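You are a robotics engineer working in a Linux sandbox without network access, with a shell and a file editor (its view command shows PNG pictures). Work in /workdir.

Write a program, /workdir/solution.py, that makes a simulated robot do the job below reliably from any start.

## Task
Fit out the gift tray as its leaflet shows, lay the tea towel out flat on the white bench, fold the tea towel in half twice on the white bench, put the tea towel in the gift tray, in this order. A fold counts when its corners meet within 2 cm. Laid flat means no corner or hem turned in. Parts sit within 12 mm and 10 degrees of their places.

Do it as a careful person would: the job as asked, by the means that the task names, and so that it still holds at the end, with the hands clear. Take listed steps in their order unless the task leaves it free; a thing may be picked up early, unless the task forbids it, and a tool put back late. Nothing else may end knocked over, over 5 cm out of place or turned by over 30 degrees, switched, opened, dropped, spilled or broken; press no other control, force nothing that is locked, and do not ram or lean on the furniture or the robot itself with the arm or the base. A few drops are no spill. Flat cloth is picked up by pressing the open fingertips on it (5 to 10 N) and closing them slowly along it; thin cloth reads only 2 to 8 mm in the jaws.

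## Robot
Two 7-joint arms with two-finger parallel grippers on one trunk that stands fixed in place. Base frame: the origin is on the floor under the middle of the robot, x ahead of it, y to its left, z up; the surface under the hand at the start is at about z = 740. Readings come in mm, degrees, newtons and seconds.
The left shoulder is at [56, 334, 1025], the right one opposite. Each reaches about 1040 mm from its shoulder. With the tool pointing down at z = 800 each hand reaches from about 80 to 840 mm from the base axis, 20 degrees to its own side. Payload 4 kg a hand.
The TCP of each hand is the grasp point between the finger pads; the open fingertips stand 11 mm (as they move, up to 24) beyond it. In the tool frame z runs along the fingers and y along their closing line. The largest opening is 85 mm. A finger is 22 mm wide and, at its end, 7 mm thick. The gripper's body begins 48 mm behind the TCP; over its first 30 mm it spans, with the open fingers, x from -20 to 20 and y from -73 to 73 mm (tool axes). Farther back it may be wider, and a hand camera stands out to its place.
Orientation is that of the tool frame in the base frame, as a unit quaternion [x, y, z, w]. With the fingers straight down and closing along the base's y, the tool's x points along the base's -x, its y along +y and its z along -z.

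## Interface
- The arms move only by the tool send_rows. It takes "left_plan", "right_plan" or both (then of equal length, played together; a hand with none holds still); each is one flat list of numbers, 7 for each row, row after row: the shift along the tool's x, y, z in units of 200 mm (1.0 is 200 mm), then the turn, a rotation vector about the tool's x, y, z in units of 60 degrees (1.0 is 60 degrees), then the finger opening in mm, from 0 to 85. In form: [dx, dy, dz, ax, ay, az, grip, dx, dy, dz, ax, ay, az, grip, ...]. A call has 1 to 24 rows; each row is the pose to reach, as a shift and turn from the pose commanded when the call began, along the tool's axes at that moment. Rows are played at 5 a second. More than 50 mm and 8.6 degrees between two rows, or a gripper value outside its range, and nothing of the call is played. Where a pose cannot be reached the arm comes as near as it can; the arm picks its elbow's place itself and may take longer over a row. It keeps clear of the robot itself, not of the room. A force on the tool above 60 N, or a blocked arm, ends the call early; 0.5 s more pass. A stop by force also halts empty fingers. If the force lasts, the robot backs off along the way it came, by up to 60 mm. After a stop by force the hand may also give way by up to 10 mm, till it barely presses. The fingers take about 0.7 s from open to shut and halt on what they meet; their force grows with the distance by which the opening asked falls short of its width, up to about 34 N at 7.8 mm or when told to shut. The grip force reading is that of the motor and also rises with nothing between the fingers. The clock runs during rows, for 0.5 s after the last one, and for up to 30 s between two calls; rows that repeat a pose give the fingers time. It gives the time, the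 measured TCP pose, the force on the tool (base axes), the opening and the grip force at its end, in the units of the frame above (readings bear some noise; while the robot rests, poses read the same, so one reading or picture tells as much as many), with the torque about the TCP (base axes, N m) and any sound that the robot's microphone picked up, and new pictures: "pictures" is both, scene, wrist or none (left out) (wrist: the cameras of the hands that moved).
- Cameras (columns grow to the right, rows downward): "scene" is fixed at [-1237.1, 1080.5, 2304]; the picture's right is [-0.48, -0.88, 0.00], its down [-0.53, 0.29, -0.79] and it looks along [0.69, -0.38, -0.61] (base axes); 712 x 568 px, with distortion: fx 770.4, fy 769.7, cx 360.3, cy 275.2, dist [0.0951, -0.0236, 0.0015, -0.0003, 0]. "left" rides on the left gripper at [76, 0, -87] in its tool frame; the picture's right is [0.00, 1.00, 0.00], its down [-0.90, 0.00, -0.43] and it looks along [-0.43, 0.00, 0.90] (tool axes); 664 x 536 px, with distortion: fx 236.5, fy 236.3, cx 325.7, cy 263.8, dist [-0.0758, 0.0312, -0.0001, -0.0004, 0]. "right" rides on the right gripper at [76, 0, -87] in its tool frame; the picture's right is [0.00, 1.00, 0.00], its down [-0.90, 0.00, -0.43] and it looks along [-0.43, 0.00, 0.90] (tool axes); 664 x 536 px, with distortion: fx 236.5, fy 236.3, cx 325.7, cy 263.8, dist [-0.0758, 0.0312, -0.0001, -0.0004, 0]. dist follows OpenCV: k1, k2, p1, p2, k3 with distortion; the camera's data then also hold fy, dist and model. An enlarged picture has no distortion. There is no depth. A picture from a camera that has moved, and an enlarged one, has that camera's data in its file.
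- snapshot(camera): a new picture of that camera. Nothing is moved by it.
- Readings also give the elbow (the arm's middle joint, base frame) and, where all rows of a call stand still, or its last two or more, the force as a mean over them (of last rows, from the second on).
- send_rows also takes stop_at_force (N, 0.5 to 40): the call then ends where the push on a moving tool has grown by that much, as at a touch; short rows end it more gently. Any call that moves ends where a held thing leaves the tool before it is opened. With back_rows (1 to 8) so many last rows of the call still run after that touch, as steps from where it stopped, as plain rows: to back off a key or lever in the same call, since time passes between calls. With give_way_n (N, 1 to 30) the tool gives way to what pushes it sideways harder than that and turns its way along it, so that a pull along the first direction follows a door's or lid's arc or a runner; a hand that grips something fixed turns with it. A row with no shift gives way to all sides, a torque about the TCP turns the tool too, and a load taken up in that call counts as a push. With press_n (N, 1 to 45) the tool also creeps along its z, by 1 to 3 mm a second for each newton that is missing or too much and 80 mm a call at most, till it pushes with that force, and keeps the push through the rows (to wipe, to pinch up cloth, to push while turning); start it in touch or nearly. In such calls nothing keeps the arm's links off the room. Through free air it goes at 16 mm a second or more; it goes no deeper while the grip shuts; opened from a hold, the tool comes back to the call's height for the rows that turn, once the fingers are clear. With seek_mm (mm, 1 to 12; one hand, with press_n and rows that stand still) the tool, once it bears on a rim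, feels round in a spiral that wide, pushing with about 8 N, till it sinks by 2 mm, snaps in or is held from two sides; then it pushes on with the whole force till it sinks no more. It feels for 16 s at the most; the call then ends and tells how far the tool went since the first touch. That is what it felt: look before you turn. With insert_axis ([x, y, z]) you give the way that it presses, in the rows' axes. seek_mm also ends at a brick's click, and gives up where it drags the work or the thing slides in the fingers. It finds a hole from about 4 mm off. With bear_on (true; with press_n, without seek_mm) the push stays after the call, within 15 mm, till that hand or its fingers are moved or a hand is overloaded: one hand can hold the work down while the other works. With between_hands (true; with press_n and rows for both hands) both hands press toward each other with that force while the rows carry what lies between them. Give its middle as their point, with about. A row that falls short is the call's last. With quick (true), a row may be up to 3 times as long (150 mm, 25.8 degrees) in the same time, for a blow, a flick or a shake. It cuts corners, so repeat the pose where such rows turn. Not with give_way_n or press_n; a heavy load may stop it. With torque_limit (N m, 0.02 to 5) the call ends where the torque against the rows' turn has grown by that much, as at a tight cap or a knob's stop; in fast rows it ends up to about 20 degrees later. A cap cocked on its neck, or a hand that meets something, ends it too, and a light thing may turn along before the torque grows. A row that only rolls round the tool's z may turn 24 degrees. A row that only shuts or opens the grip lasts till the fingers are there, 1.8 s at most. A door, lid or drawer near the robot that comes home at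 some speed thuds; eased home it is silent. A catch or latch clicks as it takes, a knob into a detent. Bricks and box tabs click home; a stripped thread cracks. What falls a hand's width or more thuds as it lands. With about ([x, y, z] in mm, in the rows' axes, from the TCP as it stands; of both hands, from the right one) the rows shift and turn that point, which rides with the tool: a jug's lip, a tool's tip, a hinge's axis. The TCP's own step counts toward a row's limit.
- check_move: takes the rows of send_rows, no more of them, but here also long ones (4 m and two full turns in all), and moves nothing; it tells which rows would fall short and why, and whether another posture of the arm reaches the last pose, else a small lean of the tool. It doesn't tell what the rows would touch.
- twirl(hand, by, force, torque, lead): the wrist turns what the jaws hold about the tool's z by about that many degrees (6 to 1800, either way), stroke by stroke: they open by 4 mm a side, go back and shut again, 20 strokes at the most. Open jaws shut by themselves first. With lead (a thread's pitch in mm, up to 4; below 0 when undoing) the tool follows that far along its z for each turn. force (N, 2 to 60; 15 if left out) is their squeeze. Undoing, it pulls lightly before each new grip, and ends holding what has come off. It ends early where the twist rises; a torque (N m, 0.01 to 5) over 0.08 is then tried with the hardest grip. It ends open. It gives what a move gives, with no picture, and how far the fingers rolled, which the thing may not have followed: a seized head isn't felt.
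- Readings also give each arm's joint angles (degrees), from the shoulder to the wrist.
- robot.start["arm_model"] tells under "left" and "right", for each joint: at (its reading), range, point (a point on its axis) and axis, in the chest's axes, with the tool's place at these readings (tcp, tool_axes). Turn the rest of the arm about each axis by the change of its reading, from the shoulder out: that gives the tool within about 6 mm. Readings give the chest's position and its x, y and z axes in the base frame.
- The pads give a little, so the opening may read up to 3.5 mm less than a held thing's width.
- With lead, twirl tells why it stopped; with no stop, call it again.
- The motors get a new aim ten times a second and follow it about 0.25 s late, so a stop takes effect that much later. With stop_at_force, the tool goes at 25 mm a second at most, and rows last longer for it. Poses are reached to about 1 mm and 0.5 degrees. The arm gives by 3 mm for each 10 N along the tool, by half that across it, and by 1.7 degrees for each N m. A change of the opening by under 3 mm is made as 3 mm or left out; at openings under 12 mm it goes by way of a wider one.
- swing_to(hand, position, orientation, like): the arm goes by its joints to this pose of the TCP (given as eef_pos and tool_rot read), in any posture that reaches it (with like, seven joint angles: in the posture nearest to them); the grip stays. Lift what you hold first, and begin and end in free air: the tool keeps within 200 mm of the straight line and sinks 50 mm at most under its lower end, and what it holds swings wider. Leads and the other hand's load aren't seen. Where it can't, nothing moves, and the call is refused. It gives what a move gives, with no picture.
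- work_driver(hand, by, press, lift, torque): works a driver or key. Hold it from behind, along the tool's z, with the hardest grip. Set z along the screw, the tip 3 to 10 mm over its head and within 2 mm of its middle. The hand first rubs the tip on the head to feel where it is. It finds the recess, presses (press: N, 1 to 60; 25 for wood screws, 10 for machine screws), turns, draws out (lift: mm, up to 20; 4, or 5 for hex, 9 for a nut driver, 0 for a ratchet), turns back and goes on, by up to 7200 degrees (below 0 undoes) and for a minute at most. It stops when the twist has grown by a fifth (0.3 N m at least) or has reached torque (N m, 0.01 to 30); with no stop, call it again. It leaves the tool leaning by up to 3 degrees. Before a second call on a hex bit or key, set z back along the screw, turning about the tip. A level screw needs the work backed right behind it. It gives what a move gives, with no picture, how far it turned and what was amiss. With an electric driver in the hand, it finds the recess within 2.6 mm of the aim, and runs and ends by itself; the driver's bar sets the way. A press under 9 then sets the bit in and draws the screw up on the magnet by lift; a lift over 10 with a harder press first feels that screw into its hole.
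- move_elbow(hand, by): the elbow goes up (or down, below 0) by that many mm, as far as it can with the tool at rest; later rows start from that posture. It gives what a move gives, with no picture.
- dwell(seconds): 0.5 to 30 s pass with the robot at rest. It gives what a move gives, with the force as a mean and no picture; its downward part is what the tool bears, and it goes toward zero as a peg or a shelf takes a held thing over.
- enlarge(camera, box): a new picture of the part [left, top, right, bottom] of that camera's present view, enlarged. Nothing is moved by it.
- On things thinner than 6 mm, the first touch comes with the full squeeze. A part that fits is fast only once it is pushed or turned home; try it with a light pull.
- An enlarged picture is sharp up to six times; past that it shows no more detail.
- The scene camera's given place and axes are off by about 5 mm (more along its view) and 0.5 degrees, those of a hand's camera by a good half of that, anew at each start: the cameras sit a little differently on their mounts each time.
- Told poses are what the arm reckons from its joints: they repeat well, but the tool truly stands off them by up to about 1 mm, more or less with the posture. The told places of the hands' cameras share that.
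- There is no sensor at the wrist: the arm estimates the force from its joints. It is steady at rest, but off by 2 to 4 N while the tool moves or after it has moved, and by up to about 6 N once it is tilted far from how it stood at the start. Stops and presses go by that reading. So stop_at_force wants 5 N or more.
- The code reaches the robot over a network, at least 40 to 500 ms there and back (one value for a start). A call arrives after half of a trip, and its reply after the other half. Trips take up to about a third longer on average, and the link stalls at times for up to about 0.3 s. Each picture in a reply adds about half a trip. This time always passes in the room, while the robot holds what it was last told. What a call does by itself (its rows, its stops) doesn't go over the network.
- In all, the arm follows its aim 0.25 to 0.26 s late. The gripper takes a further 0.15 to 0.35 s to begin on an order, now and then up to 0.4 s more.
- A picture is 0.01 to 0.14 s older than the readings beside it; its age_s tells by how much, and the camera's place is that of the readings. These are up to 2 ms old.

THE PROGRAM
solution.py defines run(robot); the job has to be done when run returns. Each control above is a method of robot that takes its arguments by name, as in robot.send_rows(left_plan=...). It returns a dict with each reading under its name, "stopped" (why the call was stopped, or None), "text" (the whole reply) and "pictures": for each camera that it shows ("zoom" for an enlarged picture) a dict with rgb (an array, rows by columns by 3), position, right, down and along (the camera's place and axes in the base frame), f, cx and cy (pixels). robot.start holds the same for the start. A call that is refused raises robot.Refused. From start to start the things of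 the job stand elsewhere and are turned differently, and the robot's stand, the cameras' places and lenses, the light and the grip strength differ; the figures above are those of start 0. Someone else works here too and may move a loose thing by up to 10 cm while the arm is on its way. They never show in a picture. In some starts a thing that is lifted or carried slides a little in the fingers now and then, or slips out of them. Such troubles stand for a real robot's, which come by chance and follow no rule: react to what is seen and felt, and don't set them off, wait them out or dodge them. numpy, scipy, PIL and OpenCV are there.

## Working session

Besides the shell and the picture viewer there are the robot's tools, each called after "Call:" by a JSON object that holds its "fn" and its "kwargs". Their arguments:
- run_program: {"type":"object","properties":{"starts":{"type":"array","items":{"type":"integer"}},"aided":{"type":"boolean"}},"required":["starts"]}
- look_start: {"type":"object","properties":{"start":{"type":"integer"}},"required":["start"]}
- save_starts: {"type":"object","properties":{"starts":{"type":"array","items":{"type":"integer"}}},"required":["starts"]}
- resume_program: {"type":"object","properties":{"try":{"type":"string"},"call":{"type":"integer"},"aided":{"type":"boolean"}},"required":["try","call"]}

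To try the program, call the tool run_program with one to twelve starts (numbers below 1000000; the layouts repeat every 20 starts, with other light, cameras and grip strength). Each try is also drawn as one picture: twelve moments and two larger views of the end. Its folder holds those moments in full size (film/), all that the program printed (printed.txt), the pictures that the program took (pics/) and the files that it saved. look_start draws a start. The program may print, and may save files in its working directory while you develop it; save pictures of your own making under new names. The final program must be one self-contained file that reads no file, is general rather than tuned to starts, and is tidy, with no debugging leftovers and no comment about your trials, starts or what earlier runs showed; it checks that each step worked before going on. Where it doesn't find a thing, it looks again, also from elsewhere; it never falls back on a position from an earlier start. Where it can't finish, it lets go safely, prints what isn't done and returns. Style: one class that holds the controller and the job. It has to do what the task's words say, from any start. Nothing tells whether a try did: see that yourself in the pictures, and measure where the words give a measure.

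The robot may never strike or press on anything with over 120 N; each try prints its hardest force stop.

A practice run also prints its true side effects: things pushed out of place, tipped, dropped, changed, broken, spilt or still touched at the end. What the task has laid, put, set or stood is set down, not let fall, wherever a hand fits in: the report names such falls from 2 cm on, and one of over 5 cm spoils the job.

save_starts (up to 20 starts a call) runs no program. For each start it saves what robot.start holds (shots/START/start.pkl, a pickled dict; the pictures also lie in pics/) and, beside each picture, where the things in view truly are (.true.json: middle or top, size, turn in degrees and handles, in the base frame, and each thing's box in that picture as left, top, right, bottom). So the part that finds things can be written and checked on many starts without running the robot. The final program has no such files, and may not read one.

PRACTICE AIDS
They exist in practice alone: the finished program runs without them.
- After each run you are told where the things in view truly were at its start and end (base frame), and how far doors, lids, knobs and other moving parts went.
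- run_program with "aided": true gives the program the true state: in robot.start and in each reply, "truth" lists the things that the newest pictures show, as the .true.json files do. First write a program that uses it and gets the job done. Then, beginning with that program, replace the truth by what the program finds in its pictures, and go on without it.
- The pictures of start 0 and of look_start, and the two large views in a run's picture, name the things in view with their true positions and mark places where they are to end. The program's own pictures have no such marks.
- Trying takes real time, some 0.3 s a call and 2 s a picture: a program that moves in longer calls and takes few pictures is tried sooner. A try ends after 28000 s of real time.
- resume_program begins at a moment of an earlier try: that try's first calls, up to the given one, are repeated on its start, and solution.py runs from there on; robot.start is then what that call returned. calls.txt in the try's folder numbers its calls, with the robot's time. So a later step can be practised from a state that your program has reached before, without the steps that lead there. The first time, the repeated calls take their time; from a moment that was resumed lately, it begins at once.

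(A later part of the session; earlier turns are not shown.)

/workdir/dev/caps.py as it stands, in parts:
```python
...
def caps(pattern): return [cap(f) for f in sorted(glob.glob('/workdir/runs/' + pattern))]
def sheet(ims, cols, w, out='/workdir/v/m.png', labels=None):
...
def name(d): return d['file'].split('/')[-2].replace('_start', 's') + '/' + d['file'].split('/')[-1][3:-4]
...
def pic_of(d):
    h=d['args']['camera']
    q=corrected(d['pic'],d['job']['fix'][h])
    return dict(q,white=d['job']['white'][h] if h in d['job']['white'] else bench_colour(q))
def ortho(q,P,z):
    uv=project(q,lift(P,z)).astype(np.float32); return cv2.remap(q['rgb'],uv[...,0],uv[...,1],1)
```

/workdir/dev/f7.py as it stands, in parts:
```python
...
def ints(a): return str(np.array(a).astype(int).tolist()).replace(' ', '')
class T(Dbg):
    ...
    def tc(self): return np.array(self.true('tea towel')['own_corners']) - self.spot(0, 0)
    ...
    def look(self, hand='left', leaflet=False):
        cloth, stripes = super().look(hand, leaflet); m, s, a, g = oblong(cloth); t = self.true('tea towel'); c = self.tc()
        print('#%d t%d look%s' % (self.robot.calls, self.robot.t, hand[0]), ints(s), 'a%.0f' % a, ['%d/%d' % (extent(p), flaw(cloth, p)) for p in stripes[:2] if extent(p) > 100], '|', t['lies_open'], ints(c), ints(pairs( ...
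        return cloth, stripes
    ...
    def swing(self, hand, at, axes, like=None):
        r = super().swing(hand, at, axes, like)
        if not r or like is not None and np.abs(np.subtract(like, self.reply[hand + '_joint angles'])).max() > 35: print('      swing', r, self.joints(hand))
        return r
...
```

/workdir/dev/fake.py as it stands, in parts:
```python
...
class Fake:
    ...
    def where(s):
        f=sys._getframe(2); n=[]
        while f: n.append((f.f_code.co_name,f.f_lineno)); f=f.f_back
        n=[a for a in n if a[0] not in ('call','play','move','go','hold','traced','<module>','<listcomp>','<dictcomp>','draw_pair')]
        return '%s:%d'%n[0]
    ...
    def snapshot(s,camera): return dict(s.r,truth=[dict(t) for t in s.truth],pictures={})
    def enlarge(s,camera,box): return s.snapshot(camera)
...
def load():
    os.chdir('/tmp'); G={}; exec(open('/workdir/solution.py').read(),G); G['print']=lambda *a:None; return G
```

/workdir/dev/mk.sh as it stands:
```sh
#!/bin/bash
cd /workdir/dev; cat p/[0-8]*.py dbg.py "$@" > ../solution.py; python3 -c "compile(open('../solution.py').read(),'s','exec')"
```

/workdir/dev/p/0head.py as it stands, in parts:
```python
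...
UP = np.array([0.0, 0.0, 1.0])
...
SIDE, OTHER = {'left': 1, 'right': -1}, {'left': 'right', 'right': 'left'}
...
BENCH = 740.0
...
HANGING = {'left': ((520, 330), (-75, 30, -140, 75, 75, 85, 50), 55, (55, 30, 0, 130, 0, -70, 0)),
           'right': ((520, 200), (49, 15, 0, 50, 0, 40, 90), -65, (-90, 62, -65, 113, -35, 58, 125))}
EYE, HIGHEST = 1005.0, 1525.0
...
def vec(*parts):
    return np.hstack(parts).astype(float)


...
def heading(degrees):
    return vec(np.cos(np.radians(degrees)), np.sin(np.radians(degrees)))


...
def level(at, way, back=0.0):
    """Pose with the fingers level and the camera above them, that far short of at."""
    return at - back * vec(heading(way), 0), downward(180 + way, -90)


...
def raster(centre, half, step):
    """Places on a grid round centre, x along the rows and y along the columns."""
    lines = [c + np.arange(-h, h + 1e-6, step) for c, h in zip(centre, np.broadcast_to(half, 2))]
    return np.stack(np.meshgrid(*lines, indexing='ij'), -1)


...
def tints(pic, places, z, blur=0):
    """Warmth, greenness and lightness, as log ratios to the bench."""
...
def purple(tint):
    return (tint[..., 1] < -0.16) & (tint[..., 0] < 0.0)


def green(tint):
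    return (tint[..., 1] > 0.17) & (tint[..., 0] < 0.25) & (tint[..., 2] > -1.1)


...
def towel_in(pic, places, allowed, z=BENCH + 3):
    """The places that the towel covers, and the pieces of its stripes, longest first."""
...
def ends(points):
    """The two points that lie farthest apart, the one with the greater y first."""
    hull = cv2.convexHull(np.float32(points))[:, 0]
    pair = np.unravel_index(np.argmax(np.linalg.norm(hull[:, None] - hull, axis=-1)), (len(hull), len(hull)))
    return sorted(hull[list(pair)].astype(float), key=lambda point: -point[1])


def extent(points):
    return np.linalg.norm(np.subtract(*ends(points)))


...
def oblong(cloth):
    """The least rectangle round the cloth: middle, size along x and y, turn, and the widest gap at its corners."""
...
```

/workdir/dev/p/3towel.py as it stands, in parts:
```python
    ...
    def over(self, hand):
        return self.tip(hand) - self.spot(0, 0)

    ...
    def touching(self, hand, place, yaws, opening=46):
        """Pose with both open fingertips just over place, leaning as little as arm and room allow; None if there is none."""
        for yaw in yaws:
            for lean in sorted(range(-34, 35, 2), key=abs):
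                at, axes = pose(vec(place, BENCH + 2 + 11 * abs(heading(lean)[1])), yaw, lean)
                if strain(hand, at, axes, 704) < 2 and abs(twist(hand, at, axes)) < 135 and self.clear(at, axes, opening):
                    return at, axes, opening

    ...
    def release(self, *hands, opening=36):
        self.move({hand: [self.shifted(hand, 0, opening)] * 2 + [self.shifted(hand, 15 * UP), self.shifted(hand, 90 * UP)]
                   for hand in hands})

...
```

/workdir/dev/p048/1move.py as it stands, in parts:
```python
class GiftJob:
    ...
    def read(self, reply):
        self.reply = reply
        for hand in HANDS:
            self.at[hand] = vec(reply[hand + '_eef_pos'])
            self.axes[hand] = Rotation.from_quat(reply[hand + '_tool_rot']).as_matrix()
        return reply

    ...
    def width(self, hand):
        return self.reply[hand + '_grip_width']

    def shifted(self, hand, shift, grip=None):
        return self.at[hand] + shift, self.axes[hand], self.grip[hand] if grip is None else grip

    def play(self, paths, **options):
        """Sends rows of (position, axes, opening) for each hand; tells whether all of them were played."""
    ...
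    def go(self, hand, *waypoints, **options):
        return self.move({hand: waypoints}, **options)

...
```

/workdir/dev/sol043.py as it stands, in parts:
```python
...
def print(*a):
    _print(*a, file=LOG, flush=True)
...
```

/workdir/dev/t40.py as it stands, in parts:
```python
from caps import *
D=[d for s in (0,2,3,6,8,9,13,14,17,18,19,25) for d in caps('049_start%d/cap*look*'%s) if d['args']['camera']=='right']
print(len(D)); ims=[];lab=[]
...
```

View /workdir/v/m.png

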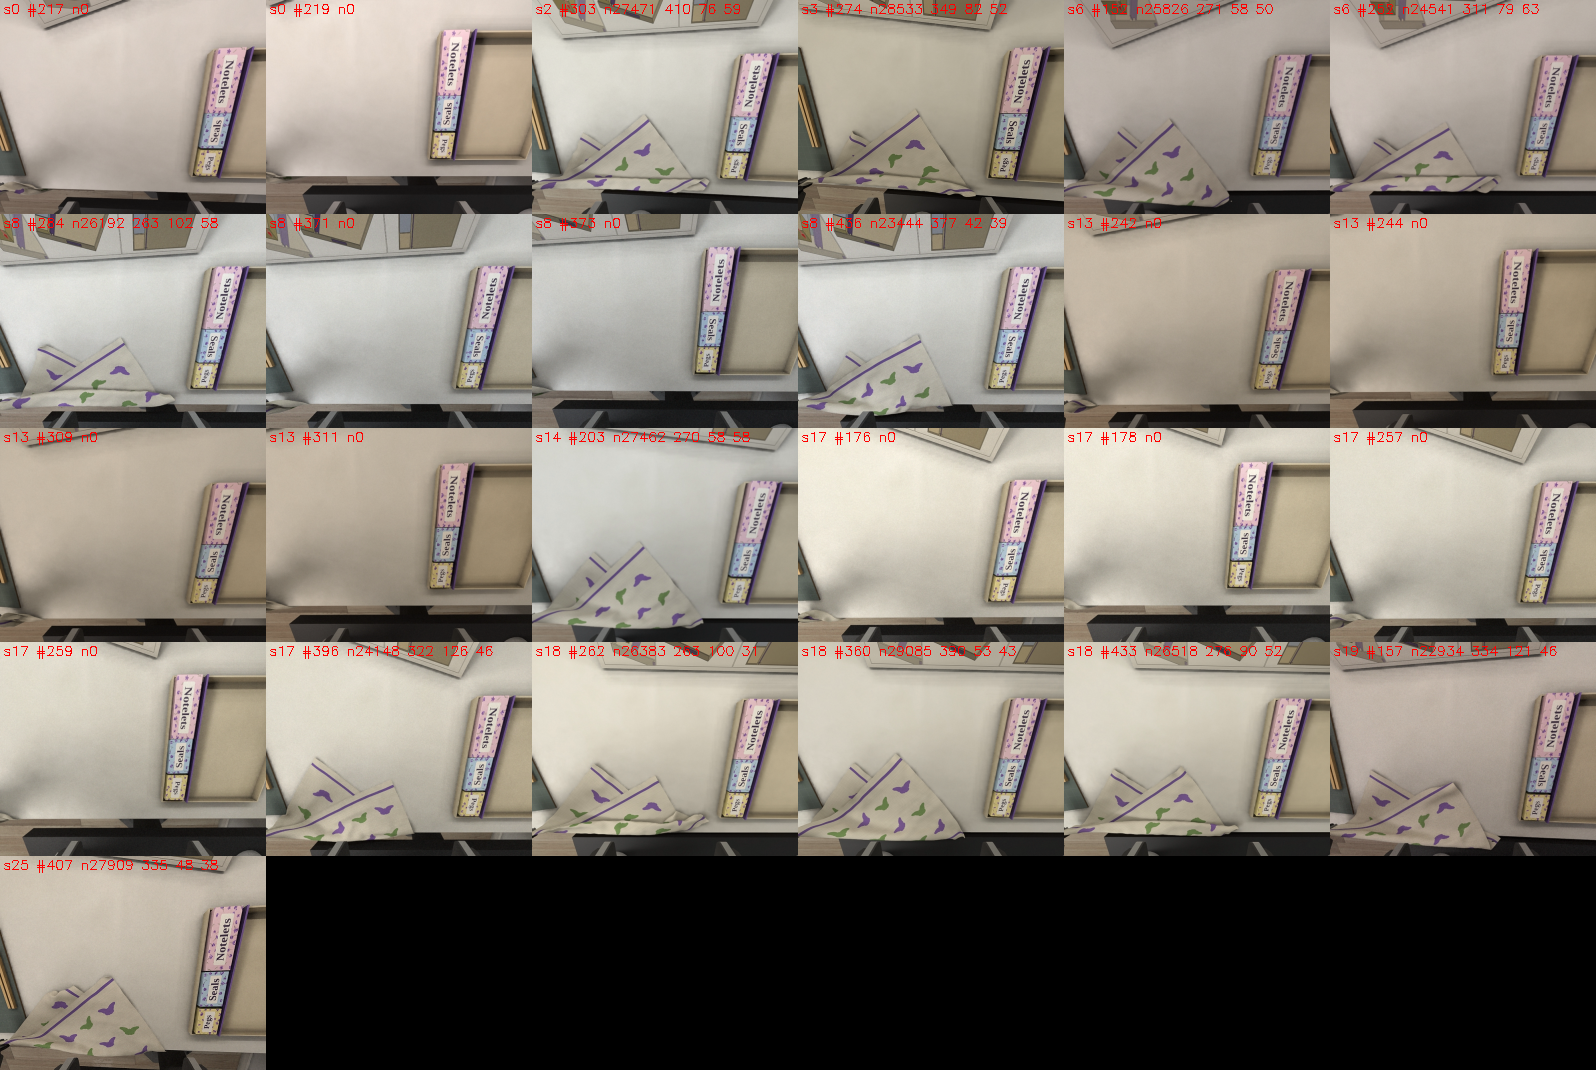

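```bash
cd /workdir/dev; cat > t41.py <<'E'
from caps import *
D=[d for s in (0,2,3,6,8,9,13,14,17,18,19,25) for d in caps('049_start%d/cap*stripeat*'%s)]
print(len(D)); ims=[];lab=[]
for a,b in zip(D[::2],D[1::2]):
    v=[]
    for d in (a,b):
        q=pic_of(d); j=d['job']; P=raster((j["edge"]+170,j["side"]+280),(150,270),1.5)
        cl,st=towel_in(q,P,P[...,0]<j["edge"]+np.polyval(j["foot"],np.clip(P[...,1]-j["side"],20,370))-10,BENCH+10)
        v.append([int(extent(p)*np.sign(np.subtract(*ends(p))[0])) for p in st[:2]])
    ims.append(np.hstack([a['pic']['rgb'][:330],b['pic']['rgb'][:330]])); lab.append(name(a)[3:].split('/')[0]+' #%d '%(a['call'])+str(v))
sheet(ims[:32],4,400,labels=lab)
E
python3 t41.py
```

```text
80
```

View /workdir/v/m.png

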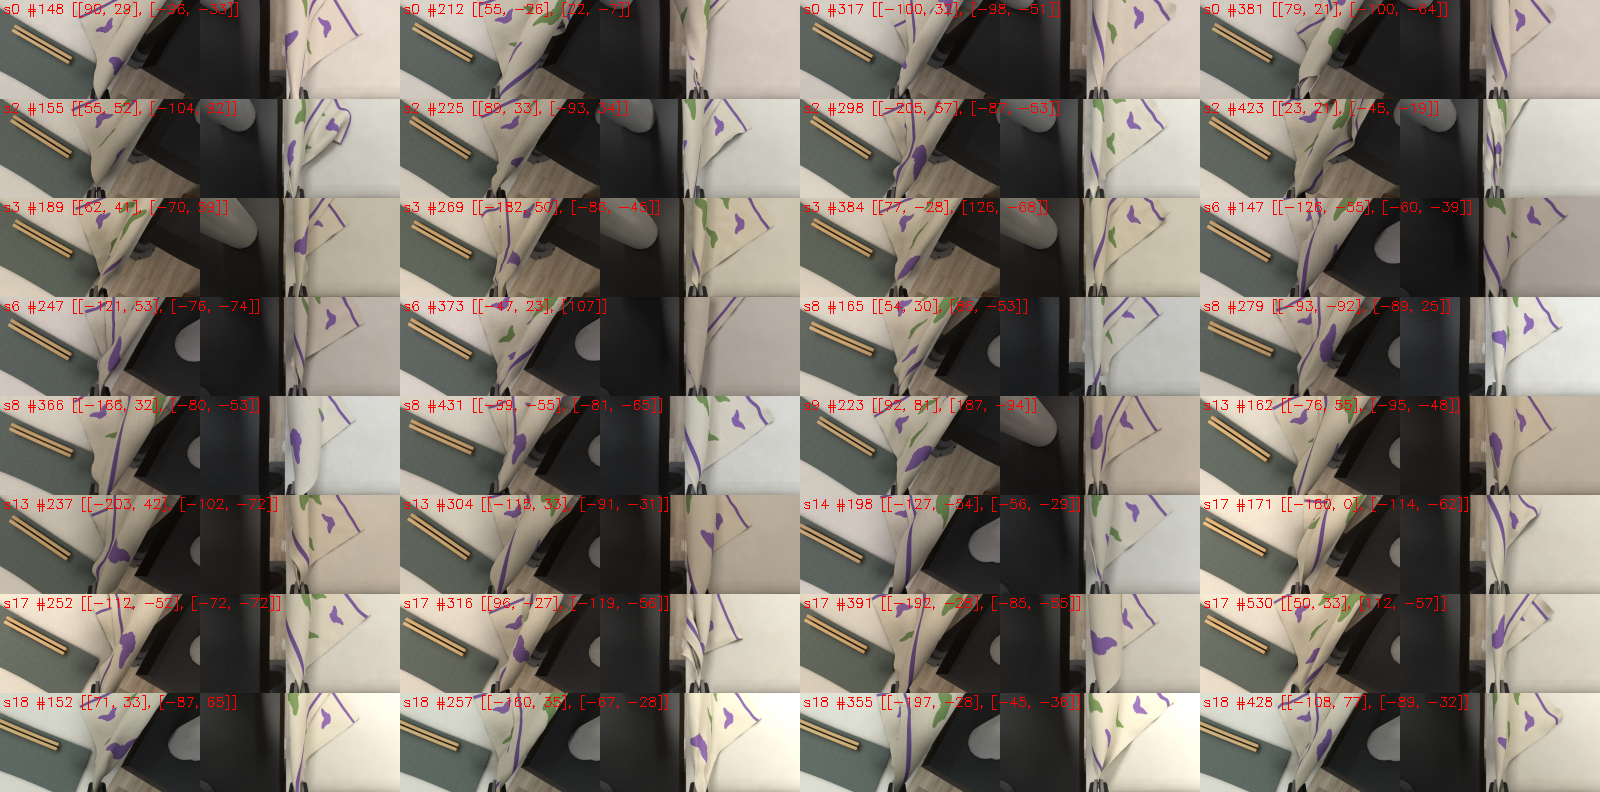

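```bash
cd /workdir/dev; cat > t42.py <<'E'
import re,glob,sys,subprocess
run=sys.argv[1]; pat=sys.argv[2]
from caps import *
ims=[];lab=[]
for f in sorted(glob.glob('/workdir/runs/%s_start*/log.txt'%run)):
    L=open(f).read().split('END')[-1].split('\n'); calls=[]
    for i,l in enumerate(L):
        if re.search(pat,l):
            for m in L[i+1:i+6]:
                if '!!' in m or 'LAY' in m: break
                k=re.match(r'#(\d+) t\d+ look',m)
                if k: calls.append((int(k.group(1)),l.split()[-1][0]+' '+''.join(x.split()[-1] for x in L[i+1:i+3] if 'stretch' in x))); break
    D={d['call']:d for d in caps(f.split('/')[-2]+'/cap*look*')}
    for c,tag in calls:
        d=D[c]; q=pic_of(d); j=d['job']; P=raster((j["edge"]+190,j["side"]+260),(230,290),1.5)
        ims.append(ortho(q,P,743)[::-1,::-1]); lab.append(f.split('/')[-2][4:].replace('start','s')+' #%d '%c+tag)
print(len(ims)); a=int(sys.argv[3]) if len(sys.argv)>3 else 0
sheet(ims[a:a+42],7,228,labels=lab[a:])
E
python3 t42.py 049 'LAY -1'
```

```text
39
```

View /workdir/v/m.png

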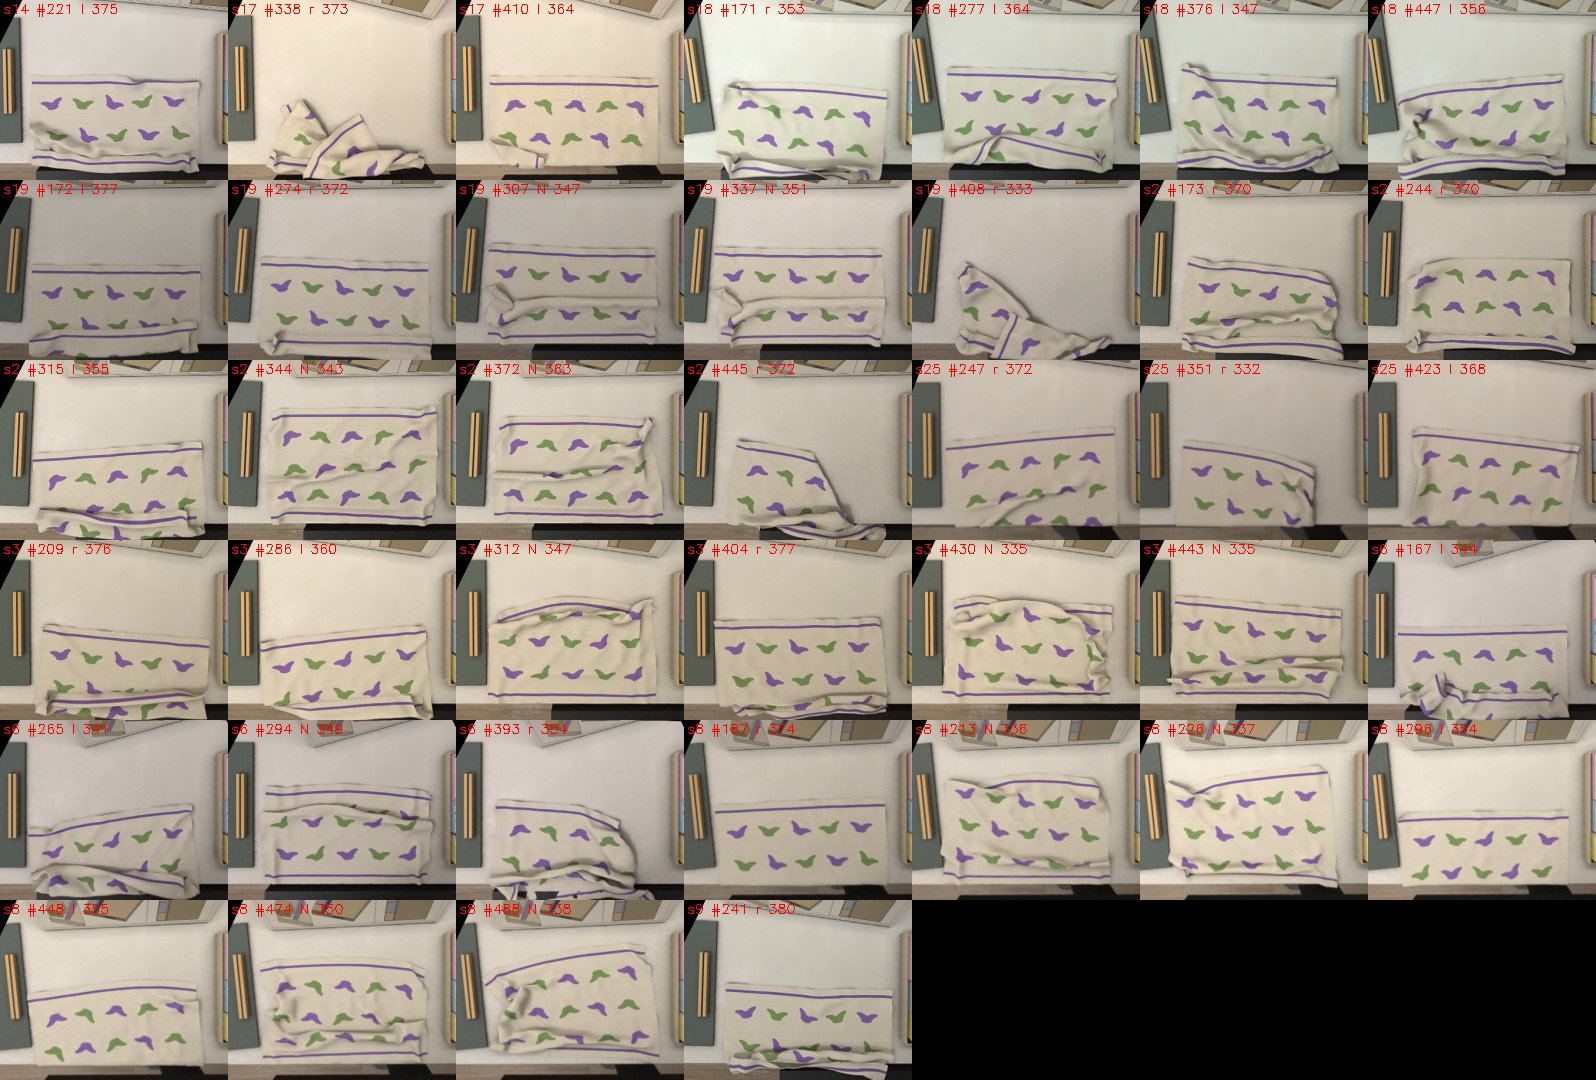

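```bash
cd /workdir; for s in 0 2 3 6 8 9 13 14 17 18 19 25; do echo -n "s$s: "; sed -n '/^END/,$p' runs/049_start$s/log.txt | grep pinch\  | grep -v '!!' | sed -E 's/#([0-9]+) +pinch//; s/\[[-0-9,]+\] y[0-9]+ //g; s/ w/:/g; s/ l0:/ :/g; s/([lr]) /\1/g' | tr '\n' '|' | sed 's/ | */|/g'; echo; done; sed -n 160,170p runs/049_start8/calls.txt | cut -c1-300; grep -l 'grip' runs/049_start8/*.txt
```

```text
s0:  l:4.0| ll33:4.4| l:3.1| ll18:4.0| ll4:4.0|
s2:  ll10:4.0| l:3.2| ll6:4.0| l:3.2| ll9:0.0| ll9:2.9| rl4:3.2| l:2.9 r:3.2| ll6:0.8 r:3.6| ll5:5.2| l:3.6 r:3.6| ll8:3.6 r:3.2| l:3.6| l:2.3| ll28:2.3|
s3:  l:4.1| l:2.8| l:4.3 r:3.2| l:2.4| rl14:2.8| l:4.3 rl1:3.2| l:3.2 r:2.8| l:3.2 r:4.1| l:5.2| l:2.8| l:3.6 r:2.8| ll1:2.4 rl1:3.6| l:2.0 rl1:3.2| l:4.8 r:3.6|
s6:  l:4.3| r:2.9| l:2.9 r:0.4| r:5.2| ll1:2.9 r:3.2| l:4.9| r:2.9| ll1:2.9 r:0.0| rl1:6.8| ll18:3.6 r:2.9| l:2.9 r:7.9| l:2.9 r:2.9| l:3.2| l:3.2| ll23:4.9|
s8:  l:2.4| l:3.2| l:2.8 r:2.8| ll10:2.4 rl1:4.0| ll14:3.2 r:3.2| l:10.8| r:2.8| l:2.8 r:0.0| r:0.0| ll29:3.6| ll16:2.0| r:3.2| l:3.2 r:2.8| ll7:2.8 r:2.4| ll13:2.0 r:2.8| ll16:0.0 r:2.8| ll16:3.2| ll5:3.2|
s9:  l:3.2| ll4:8.8| l:2.4| l:2.0 rl1:2.8| l:46.0 rl24:46.4| ll1:46.4 rl24:46.4| ll1:46.4 rl24:46.4|
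s13:  l:3.1| ll3:46.0| ll3:58.1| ll9:2.7| l:3.5|
s14:  l:3.6| l:4.4| r:3.6| l:3.2 r:3.6| ll17:3.6 r:1.2| l:3.2 r:2.8| l:3.2 r:2.8| l:4.8 r:2.8| ll7:46.4| ll6:58.4|
s17:  l:8.1| ll19:3.1| ll11:9.5| l:3.6| l:3.1| r:2.5| l:7.6 r:2.5| l:2.5 r:2.8| l:45.9 rl24:45.9| ll8:3.9| l:4.8|
s18:  l:3.6| l:2.8| l:8.4| l:2.8 r:10.4| ll17:0.0 r:12.0| ll18:0.0| l:3.6| r:3.2| l:0.0 r:3.2| l:8.4| ll16:1.2 r:5.2| l:3.2| r:3.2| l:3.2| r:3.2| l:0.0 rl1:2.4| l:7.6|
s19:  l:6.5| r:2.9| l:3.2 r:1.3| ll14:8.5| l:2.9| l:4.0 r:0.0| r:6.8| ll2:3.6 r:0.0| r:2.0| l:4.3 r:3.6| ll4:2.3 r:0.0| r:2.0| ll16:2.3| l:4.3| ll19:0.0| ll20:0.7| ll21:0.0| ll22:0.0| ll24:2.0|
s25:  l:4.0| ll5:3.1| l:2.9| l:1.9 r:2.9| l:2.9 r:2.9| ll3:3.6| l:2.9| l:2.9| rl8:3.6| l:1.9 r:2.9| l:2.9 r:2.9| l:3.1 r:2.9|
160 310.4 s send_rows
161 311.4 s send_rows
162 312.4 s send_rows
163 316.0 s send_rows
164 318.0 s send_rows
165 318.1 s snapshot
166 318.2 s snapshot
167 319.7 s send_rows
168 321.8 s send_rows
169 325.0 s send_rows
170 325.1 s enlarge
```

```bash
cd /workdir/dev; cat > t43.py <<'E'
from caps import *
ims=[];lab=[]
for s in (0,2,3,6,8,9,13,14,17,18,19,25):
    D=caps('049_start%d/cap*lowest*'%s)
    for h in ('right','left'):
        d=[d for d in D if d['args']['camera']==h]
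        if h=='left' and s not in (0,6,17,19): continue
        d=d[min(3,len(d)-1)]; ims.append(d['pic']['rgb'][:300]); lab.append('s%d %s'%(s,h))
sheet(ims,4,400,labels=lab)
E
python3 t43.py
```

```text
(no output)
```

View /workdir/v/m.png

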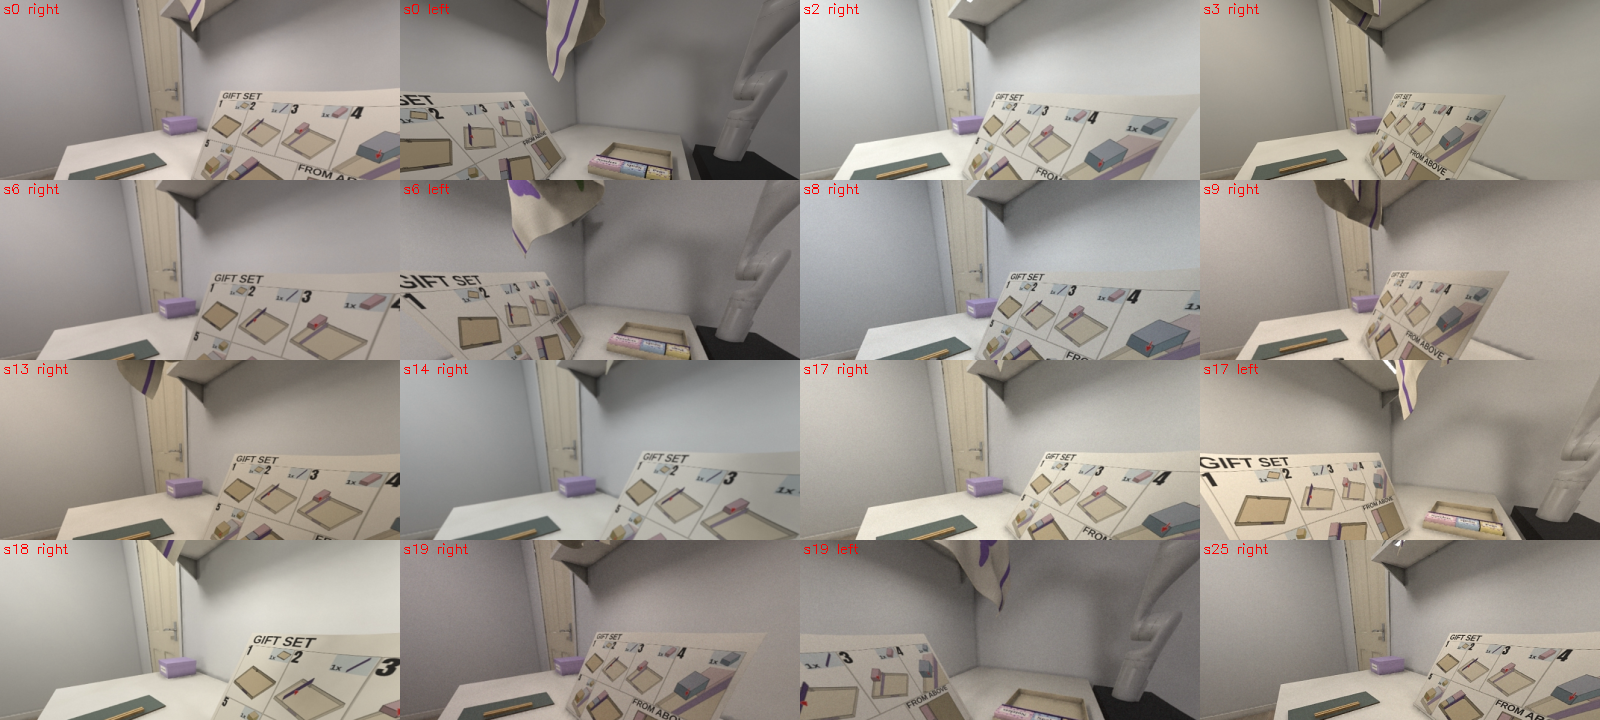

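```bash
cd /workdir/dev; cat > t44.py <<'E'
from caps import *
import sys
def tipf(pic, place, way, lo, hi, thr, top):
    aside, z = np.moveaxis(raster(((lo+hi)/2, EYE + 4+top/2), ((hi-lo)/2, top/2), 1), -1, 0)
    places = place + aside[..., None] * heading(way + 90)
    tint = tints(pic, places, z, 1.2)
    cream = np.nan_to_num(tint[..., 0] + 0.7 * tint[..., 1]); c=cream-np.percentile(cream, 30)
    m=ndimage.binary_opening((c > thr) | purple(tint) | green(tint), np.ones((2, 2)))
    labels, _ = ndimage.label(m)
    cloth = np.isin(labels, labels[labels[:, -1] > 0, -1])
    im=ortho(pic,places,z).copy(); 
    if cloth.sum() < 60: return None,c,m,im
    lowest = z[cloth].min()
    lobes, _ = ndimage.label(cloth & (z < lowest + 10))
    return vec(aside[lobes == lobes[cloth & (z == lowest)][0]].mean(), lowest),c,m,im
ims=[];lab=[];offs=[]
for s in (0,2,3,6,8,9,13,14,17,18,19,25):
    n=0
    for d in caps('049_start%d/cap*lowest*'%s):
        h=d['args']['camera']; q=pic_of(d); place,_,way,_=HANGING[OTHER[h]]; place=vec(place)
        c=np.array(d['truth']['tea towel']['own_corners']); low=c[np.argmin(c[:,2])]
        offs.append((h=='left',(low[:2]-place)@heading(way+90),(low[:2]-place)@heading(way)))
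        e=(q['position'][:2]-place)@heading(way+90)
        if h=='right' and e>0 and n<4:
            n+=1
            p,cc,m,im=tipf(q,place,way,-130,55,0.07,80)
            r=low-q['position']; t=(place-q['position'][:2])@heading(way)/(r[:2]@heading(way)); hit=q['position']+t*r
            tr=vec((hit[:2]-place)@heading(way+90),hit[2])
            v=np.clip(cc*1200+60,0,255).astype(np.uint8); v=np.dstack([v,v,np.where(m,0,v)])
            ims.append(np.vstack([np.transpose(a,(1,0,2))[::-1,::-1] for a in (im,v)])); lab.append('s%d %s|%s'%(s,None if p is None else p.astype(int),tr.astype(int)))
o=np.array(offs)
for k in (0,1): print(k,np.percentile(o[o[:,0]==k][:,1:],(0,5,50,95,100),axis=0).T)
sheet(ims[:48],8,200,labels=lab)
E
python3 t44.py
```

```text
0 [[-96.4 -83.6  -6.4  66.   91.3]
 [-69.5 -47.9   7.7  71.   75.4]]
1 [[-91.2 -80.8   1.3  47.1  73. ]
 [-73.  -68.  -20.1  42.   54.6]]
```

View /workdir/v/m.png

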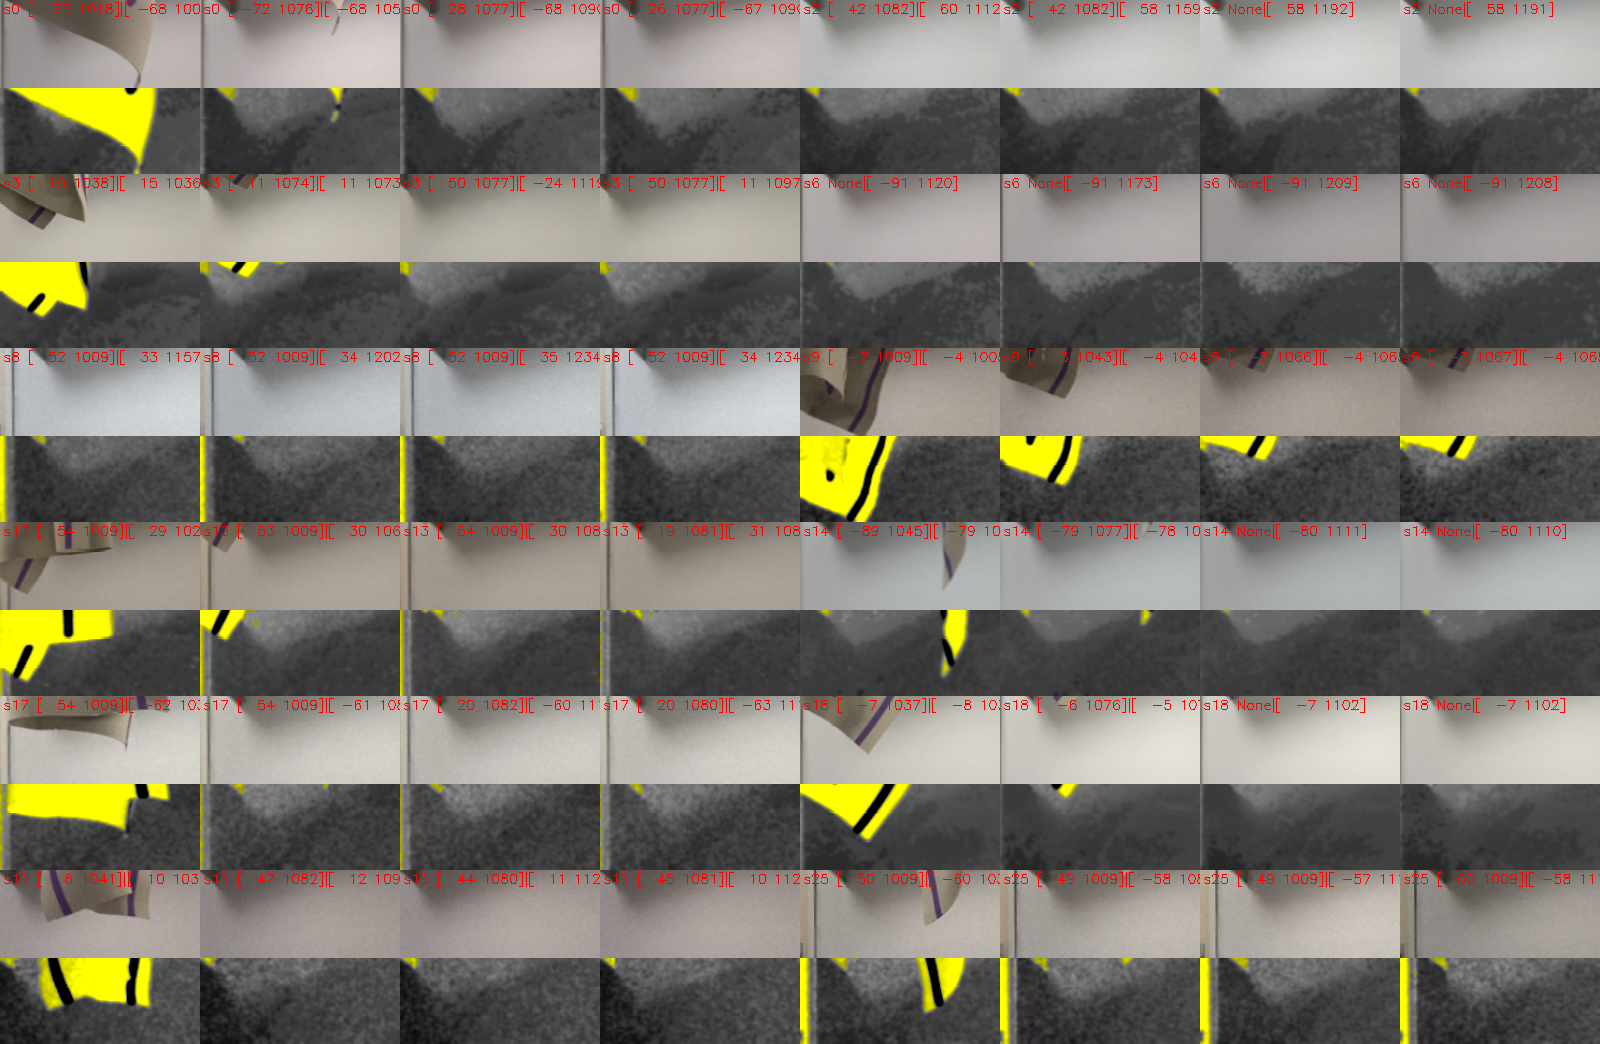

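```bash
cd /workdir/dev; cat > state.py <<'E'
import sys,glob,pickle,re,numpy as np
out={}
for a in sys.argv[1:]:
    run,call=a.split('/'); call=int(call)
    t=[float(l.split()[1]) for l in open('/workdir/runs/%s/calls.txt'%run) if l.split()[0]==str(call)][0]
    D=[pickle.load(open(f,'rb')) for f in sorted(glob.glob('/workdir/runs/%s/cap*'%run))]
    off=0
    j=[d for d in D if d['call']<=call][-1]['job']
    def pl(v): return {k:pl(x) for k,x in v.items()} if isinstance(v,dict) else np.round(np.asarray(v,float),4).tolist()
    out[t]={k:pl(j[k]) for k in ('tray','skew','edge','side','board','foot','fix','white')}
print('STATES =',out)
print('''def restore(j):
    s = STATES[min(STATES, key=lambda t: abs(t - j.robot.t))]
    for k, v in s.items(): setattr(j, k, {h: np.array(x) for h, x in v.items()} if isinstance(v, dict) else np.array(v) if isinstance(v, list) else v)
''')
E
python3 state.py 049_start14/263 049_start25/446 049_start6/191 049_start6/183 049_start9/254 049_start14/255 049_start25/261 049_start14/272 > st.py
sed '/^def run/,$d' f7.py > fbase.py
cat > g1.py <<'E'
def run(robot):
    j = T(robot); restore(j)
    cloth, _ = j.look(); cloth = cloth[cloth[:, 1] > j.side + 22]
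    middle, size, turn, _ = oblong(cloth); top = middle[1] + size[1] / 2
    def trial(name, x, y, yaw, opening, press, n):
        h = 'left'
        at, axes, _ = j.touching(h, vec(x, y), [yaw], opening)
        j.go(h, (at + 60 * UP, axes, opening), (at - 4 * axes[:, 2], axes), rest=1)
        j.play({h: [j.shifted(h, 0, opening)] * 7}, press_n=press); z = j.over(h)[2]; f = j.reply['left_wrist_force']
        j.play({h: [j.shifted(h, 0, opening * s) for s in (*np.linspace(1, 0, n + 1)[1:], 0)]}, press_n=press)
        w = j.width(h)
        j.go(h, j.shifted(h, 45 * UP), rest=1)
        j.robot.tag = name; j.robot.snapshot(camera='left'); j.robot.enlarge(camera='right', box=[232, 60, 432, 220])
        print(name, 'z %.1f' % z, f, 'w', w, j.width(h), ints(j.tc()))
        j.go(h, j.shifted(h, -40 * UP)); j.release(h, opening=44)
    j.swing('right', *level(vec(middle[0], top, 830), 90, 330))
    trial('A46', middle[0] + 100, top - 24, 270, 46, 9, 7)
    trial('A46h', middle[0] - 100, top - 24, 270, 46, 16, 7)
    trial('E46', middle[0], top - 12, 180, 50, 9, 7)
    j.look()
E
cat fbase.py st.py g1.py > /tmp/x.py; ./mk.sh /tmp/x.py
```

```text
(no output)
```

```bash
cd /workdir/dev; python3 - <<'E'
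s=open('g1.py').read()
s=s.replace("; j.robot.enlarge(camera='right', box=[232, 60, 432, 220])","").replace("    j.swing('right', *level(vec(middle[0], top, 830), 90, 330))\n","")
s=s.replace("45 * UP","60 * UP").replace("-40 * UP","-52 * UP")
open('g1.py','w').write(s)
E
cat fbase.py st.py g1.py > /tmp/x.py; ./mk.sh /tmp/x.py
```

```text
(no output)
```

Call:
{"fn": "resume_program", "kwargs": {"try": "049_start6", "call": 191, "aided": true}}

```text
start 6: the program ran to its end; ended at 479 s after 27 calls; force stops 0; side effects: none; picture: runs/050_start6/film.png
truly, at the start (base frame, mm): purple card divider middle [385.0, 515.0, 767.0], turned -90.0 degrees; pink notelet box middle [256.0, 636.0, 766.0], turned 66.0 degrees; blue seal box middle [500.0, 592.0, 767.0], turned -90.0 degrees; yellow peg box middle [397.0, 592.0, 767.0], turned -90.0 degrees; tea towel middle [479.0, 261.0, 760.0], its own corners [[459.0, 340.0, 741.0], [364.0, 233.0, 741.0], [579.0, 192.0, 757.0], [516.0, 361.0, 741.0]], 24% lying open; white bench top [580.0, 180.0, 740.0], turned -90.0 degrees; gift tray top [380.0, -162.0, 744.0], turned -90.0 degrees; gift tray middle [380.0, -130.0, 755.0], turned -90.0 degrees; gift set leaflet middle [681.0, 163.0, 873.0], turned -74.0 degrees; gift parts board middle [385.0, 560.0, 748.0], turned -90.0 degrees
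truly, at the end (base frame, mm): purple card divider middle [380.0, -59.0, 765.0], turned -90.0 degrees; pink notelet box middle [456.0, -24.0, 765.0], turned 90.0 degrees; blue seal box middle [363.0, -24.0, 765.0], turned -90.0 degrees; yellow peg box middle [289.0, -24.0, 765.0], turned -91.0 degrees; tea towel middle [480.0, 79.0, 759.0], its own corners [[551.0, 75.0, 742.0], [538.0, 186.0, 741.0], [493.0, 6.0, 741.0], [305.0, 54.0, 741.0]], 23% lying open; white bench top [580.0, 180.0, 740.0], turned -90.0 degrees; gift tray top [380.0, -161.0, 744.0], turned -90.0 degrees; gift tray middle [380.0, -130.0, 755.0], turned -90.0 degrees; gift set leaflet middle [681.0, 163.0, 873.0], turned -74.0 degrees
```

```bash
cd /workdir; d=$(ls -d runs/*/ | tail -1); echo $d; cat $d/log.txt
```

```text
runs/050_start6/
#3 t426 lookl [264,141] a0 [] | 0.2 [[362,65,3],[334,155,1],[316,0,1],[129,51,1]] [94,194,233,157,80,229]
   #7 stopped: in row 3 (left hand): the held thing left the tool
A46 z -0.6 [-0.2, 0.8, 9.0] w 7.9 0.0 [[363,65,4],[349,159,1],[316,0,1],[129,51,1]]
   #13 stopped: in row 3 (left hand): the held thing left the tool
A46h z -2.4 [-1.7, 1.3, 15.5] w 33.1 0.0 [[363,65,4],[332,161,1],[316,0,1],[129,51,1]]
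E46 z -1.1 [-1.2, -1.0, 8.4] w 1.6 1.6 [[371,68,1],[359,178,1],[304,3,1],[123,47,1]]
#27 t478 lookl [257,167] a19 [] | 0.23 [[369,68,2],[356,179,1],[311,0,1],[123,47,1]] [111,194,246,185,90,267]
```

```bash
cd /workdir; grep -h 'grab L' runs/049_start*/log.txt | sed -E 's/.*grab //; s/ l\[.*//' | tr '\n' ' '; echo; tail -3 runs/049_start25/log.txt; tail -3 runs/049_start25/calls.txt; ls runs/049_start25 | grep -v cap; nproc; python3 -c "
import cv2,numpy as np
a=cv2.imread('runs/049_start25/film.png'); print(a.shape); h=a.shape[0]
cv2.imwrite('v/m.png',a[int(h*0.55):])"
```

```text
L437 w1.3 L476 w2.1 L444 w2.1 L490 w1.7 L426 w1.7 L432 w3.6 L458 w1.7 L451 w2.1 L473 w2.1 L414 w2.0 L456 w2.0 L451 w2.0 L488 w1.6 L226 w2.0 L463 w1.6 L418 w1.6 L482 w1.2 L445 w2.0 L475 w1.6 L406 w2.8 L451 w2.0 L459 w2.0 L466 w1.7 L422 w2.5 L485 w2.0 L478 w1.7 L470 w1.7 L315 w3.9 L244 w1.7 L487 w1.7 L402 w2.0 L480 w2.0 L440 w1.2 L470 w1.6 L317 w2.4 L472 w2.0 L456 w2.8 L471 w2.4 L402 w2.0 L467 w1.6 L229 w2.0 L475 w2.0 L432 w2.0 L473 w1.6 L438 w2.3 L471 w3.2 L329 w1.6 L484 w1.6 L415 w2.3 L473 w2.3 L442 w2.0 L480 w2.0 L460 w1.6 L478 w2.0 L305 w1.6 L405 w1.6 L450 w1.6 L465 w1.6 L462 w1.6 L266 w2.9 L450 w1.6 L469 w1.9 L481 w1.6 L401 w36.8 L335 w2.0 L477 w1.5 L279 w1.5 L486 w1.5 L371 w1.5 L445 w2.0 L341 w1.6 L479 w1.6 L266 w2.0 L481 w2.3 L339 w2.3 L474 w2.0 L418 w2.0 L472 w2.0 L285 w1.6 L461 w1.6 L457 w1.2 L467 w1.6 L360 w1.6 L455 w1.6 L455 w1.6 L486 w2.0 L440 w2.0 L339 w1.6 L486 w1.6 
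#455 !! the tea towel's corners don't meet
#460 t1108 lookl [233,187] a3 ['232/196'] | 0.28 [[304,269,3],[169,298,1],[236,276,1],[304,267,1]] [138,68,2,70,68,138]
TIME UP
460 1108.7 s enlarge
461 1112.9 s send_rows
462 1117.6 s send_rows
calls.txt
film
film.png
log.txt
pics
printed.txt
solution.py
2
(1000, 1280, 3)
```

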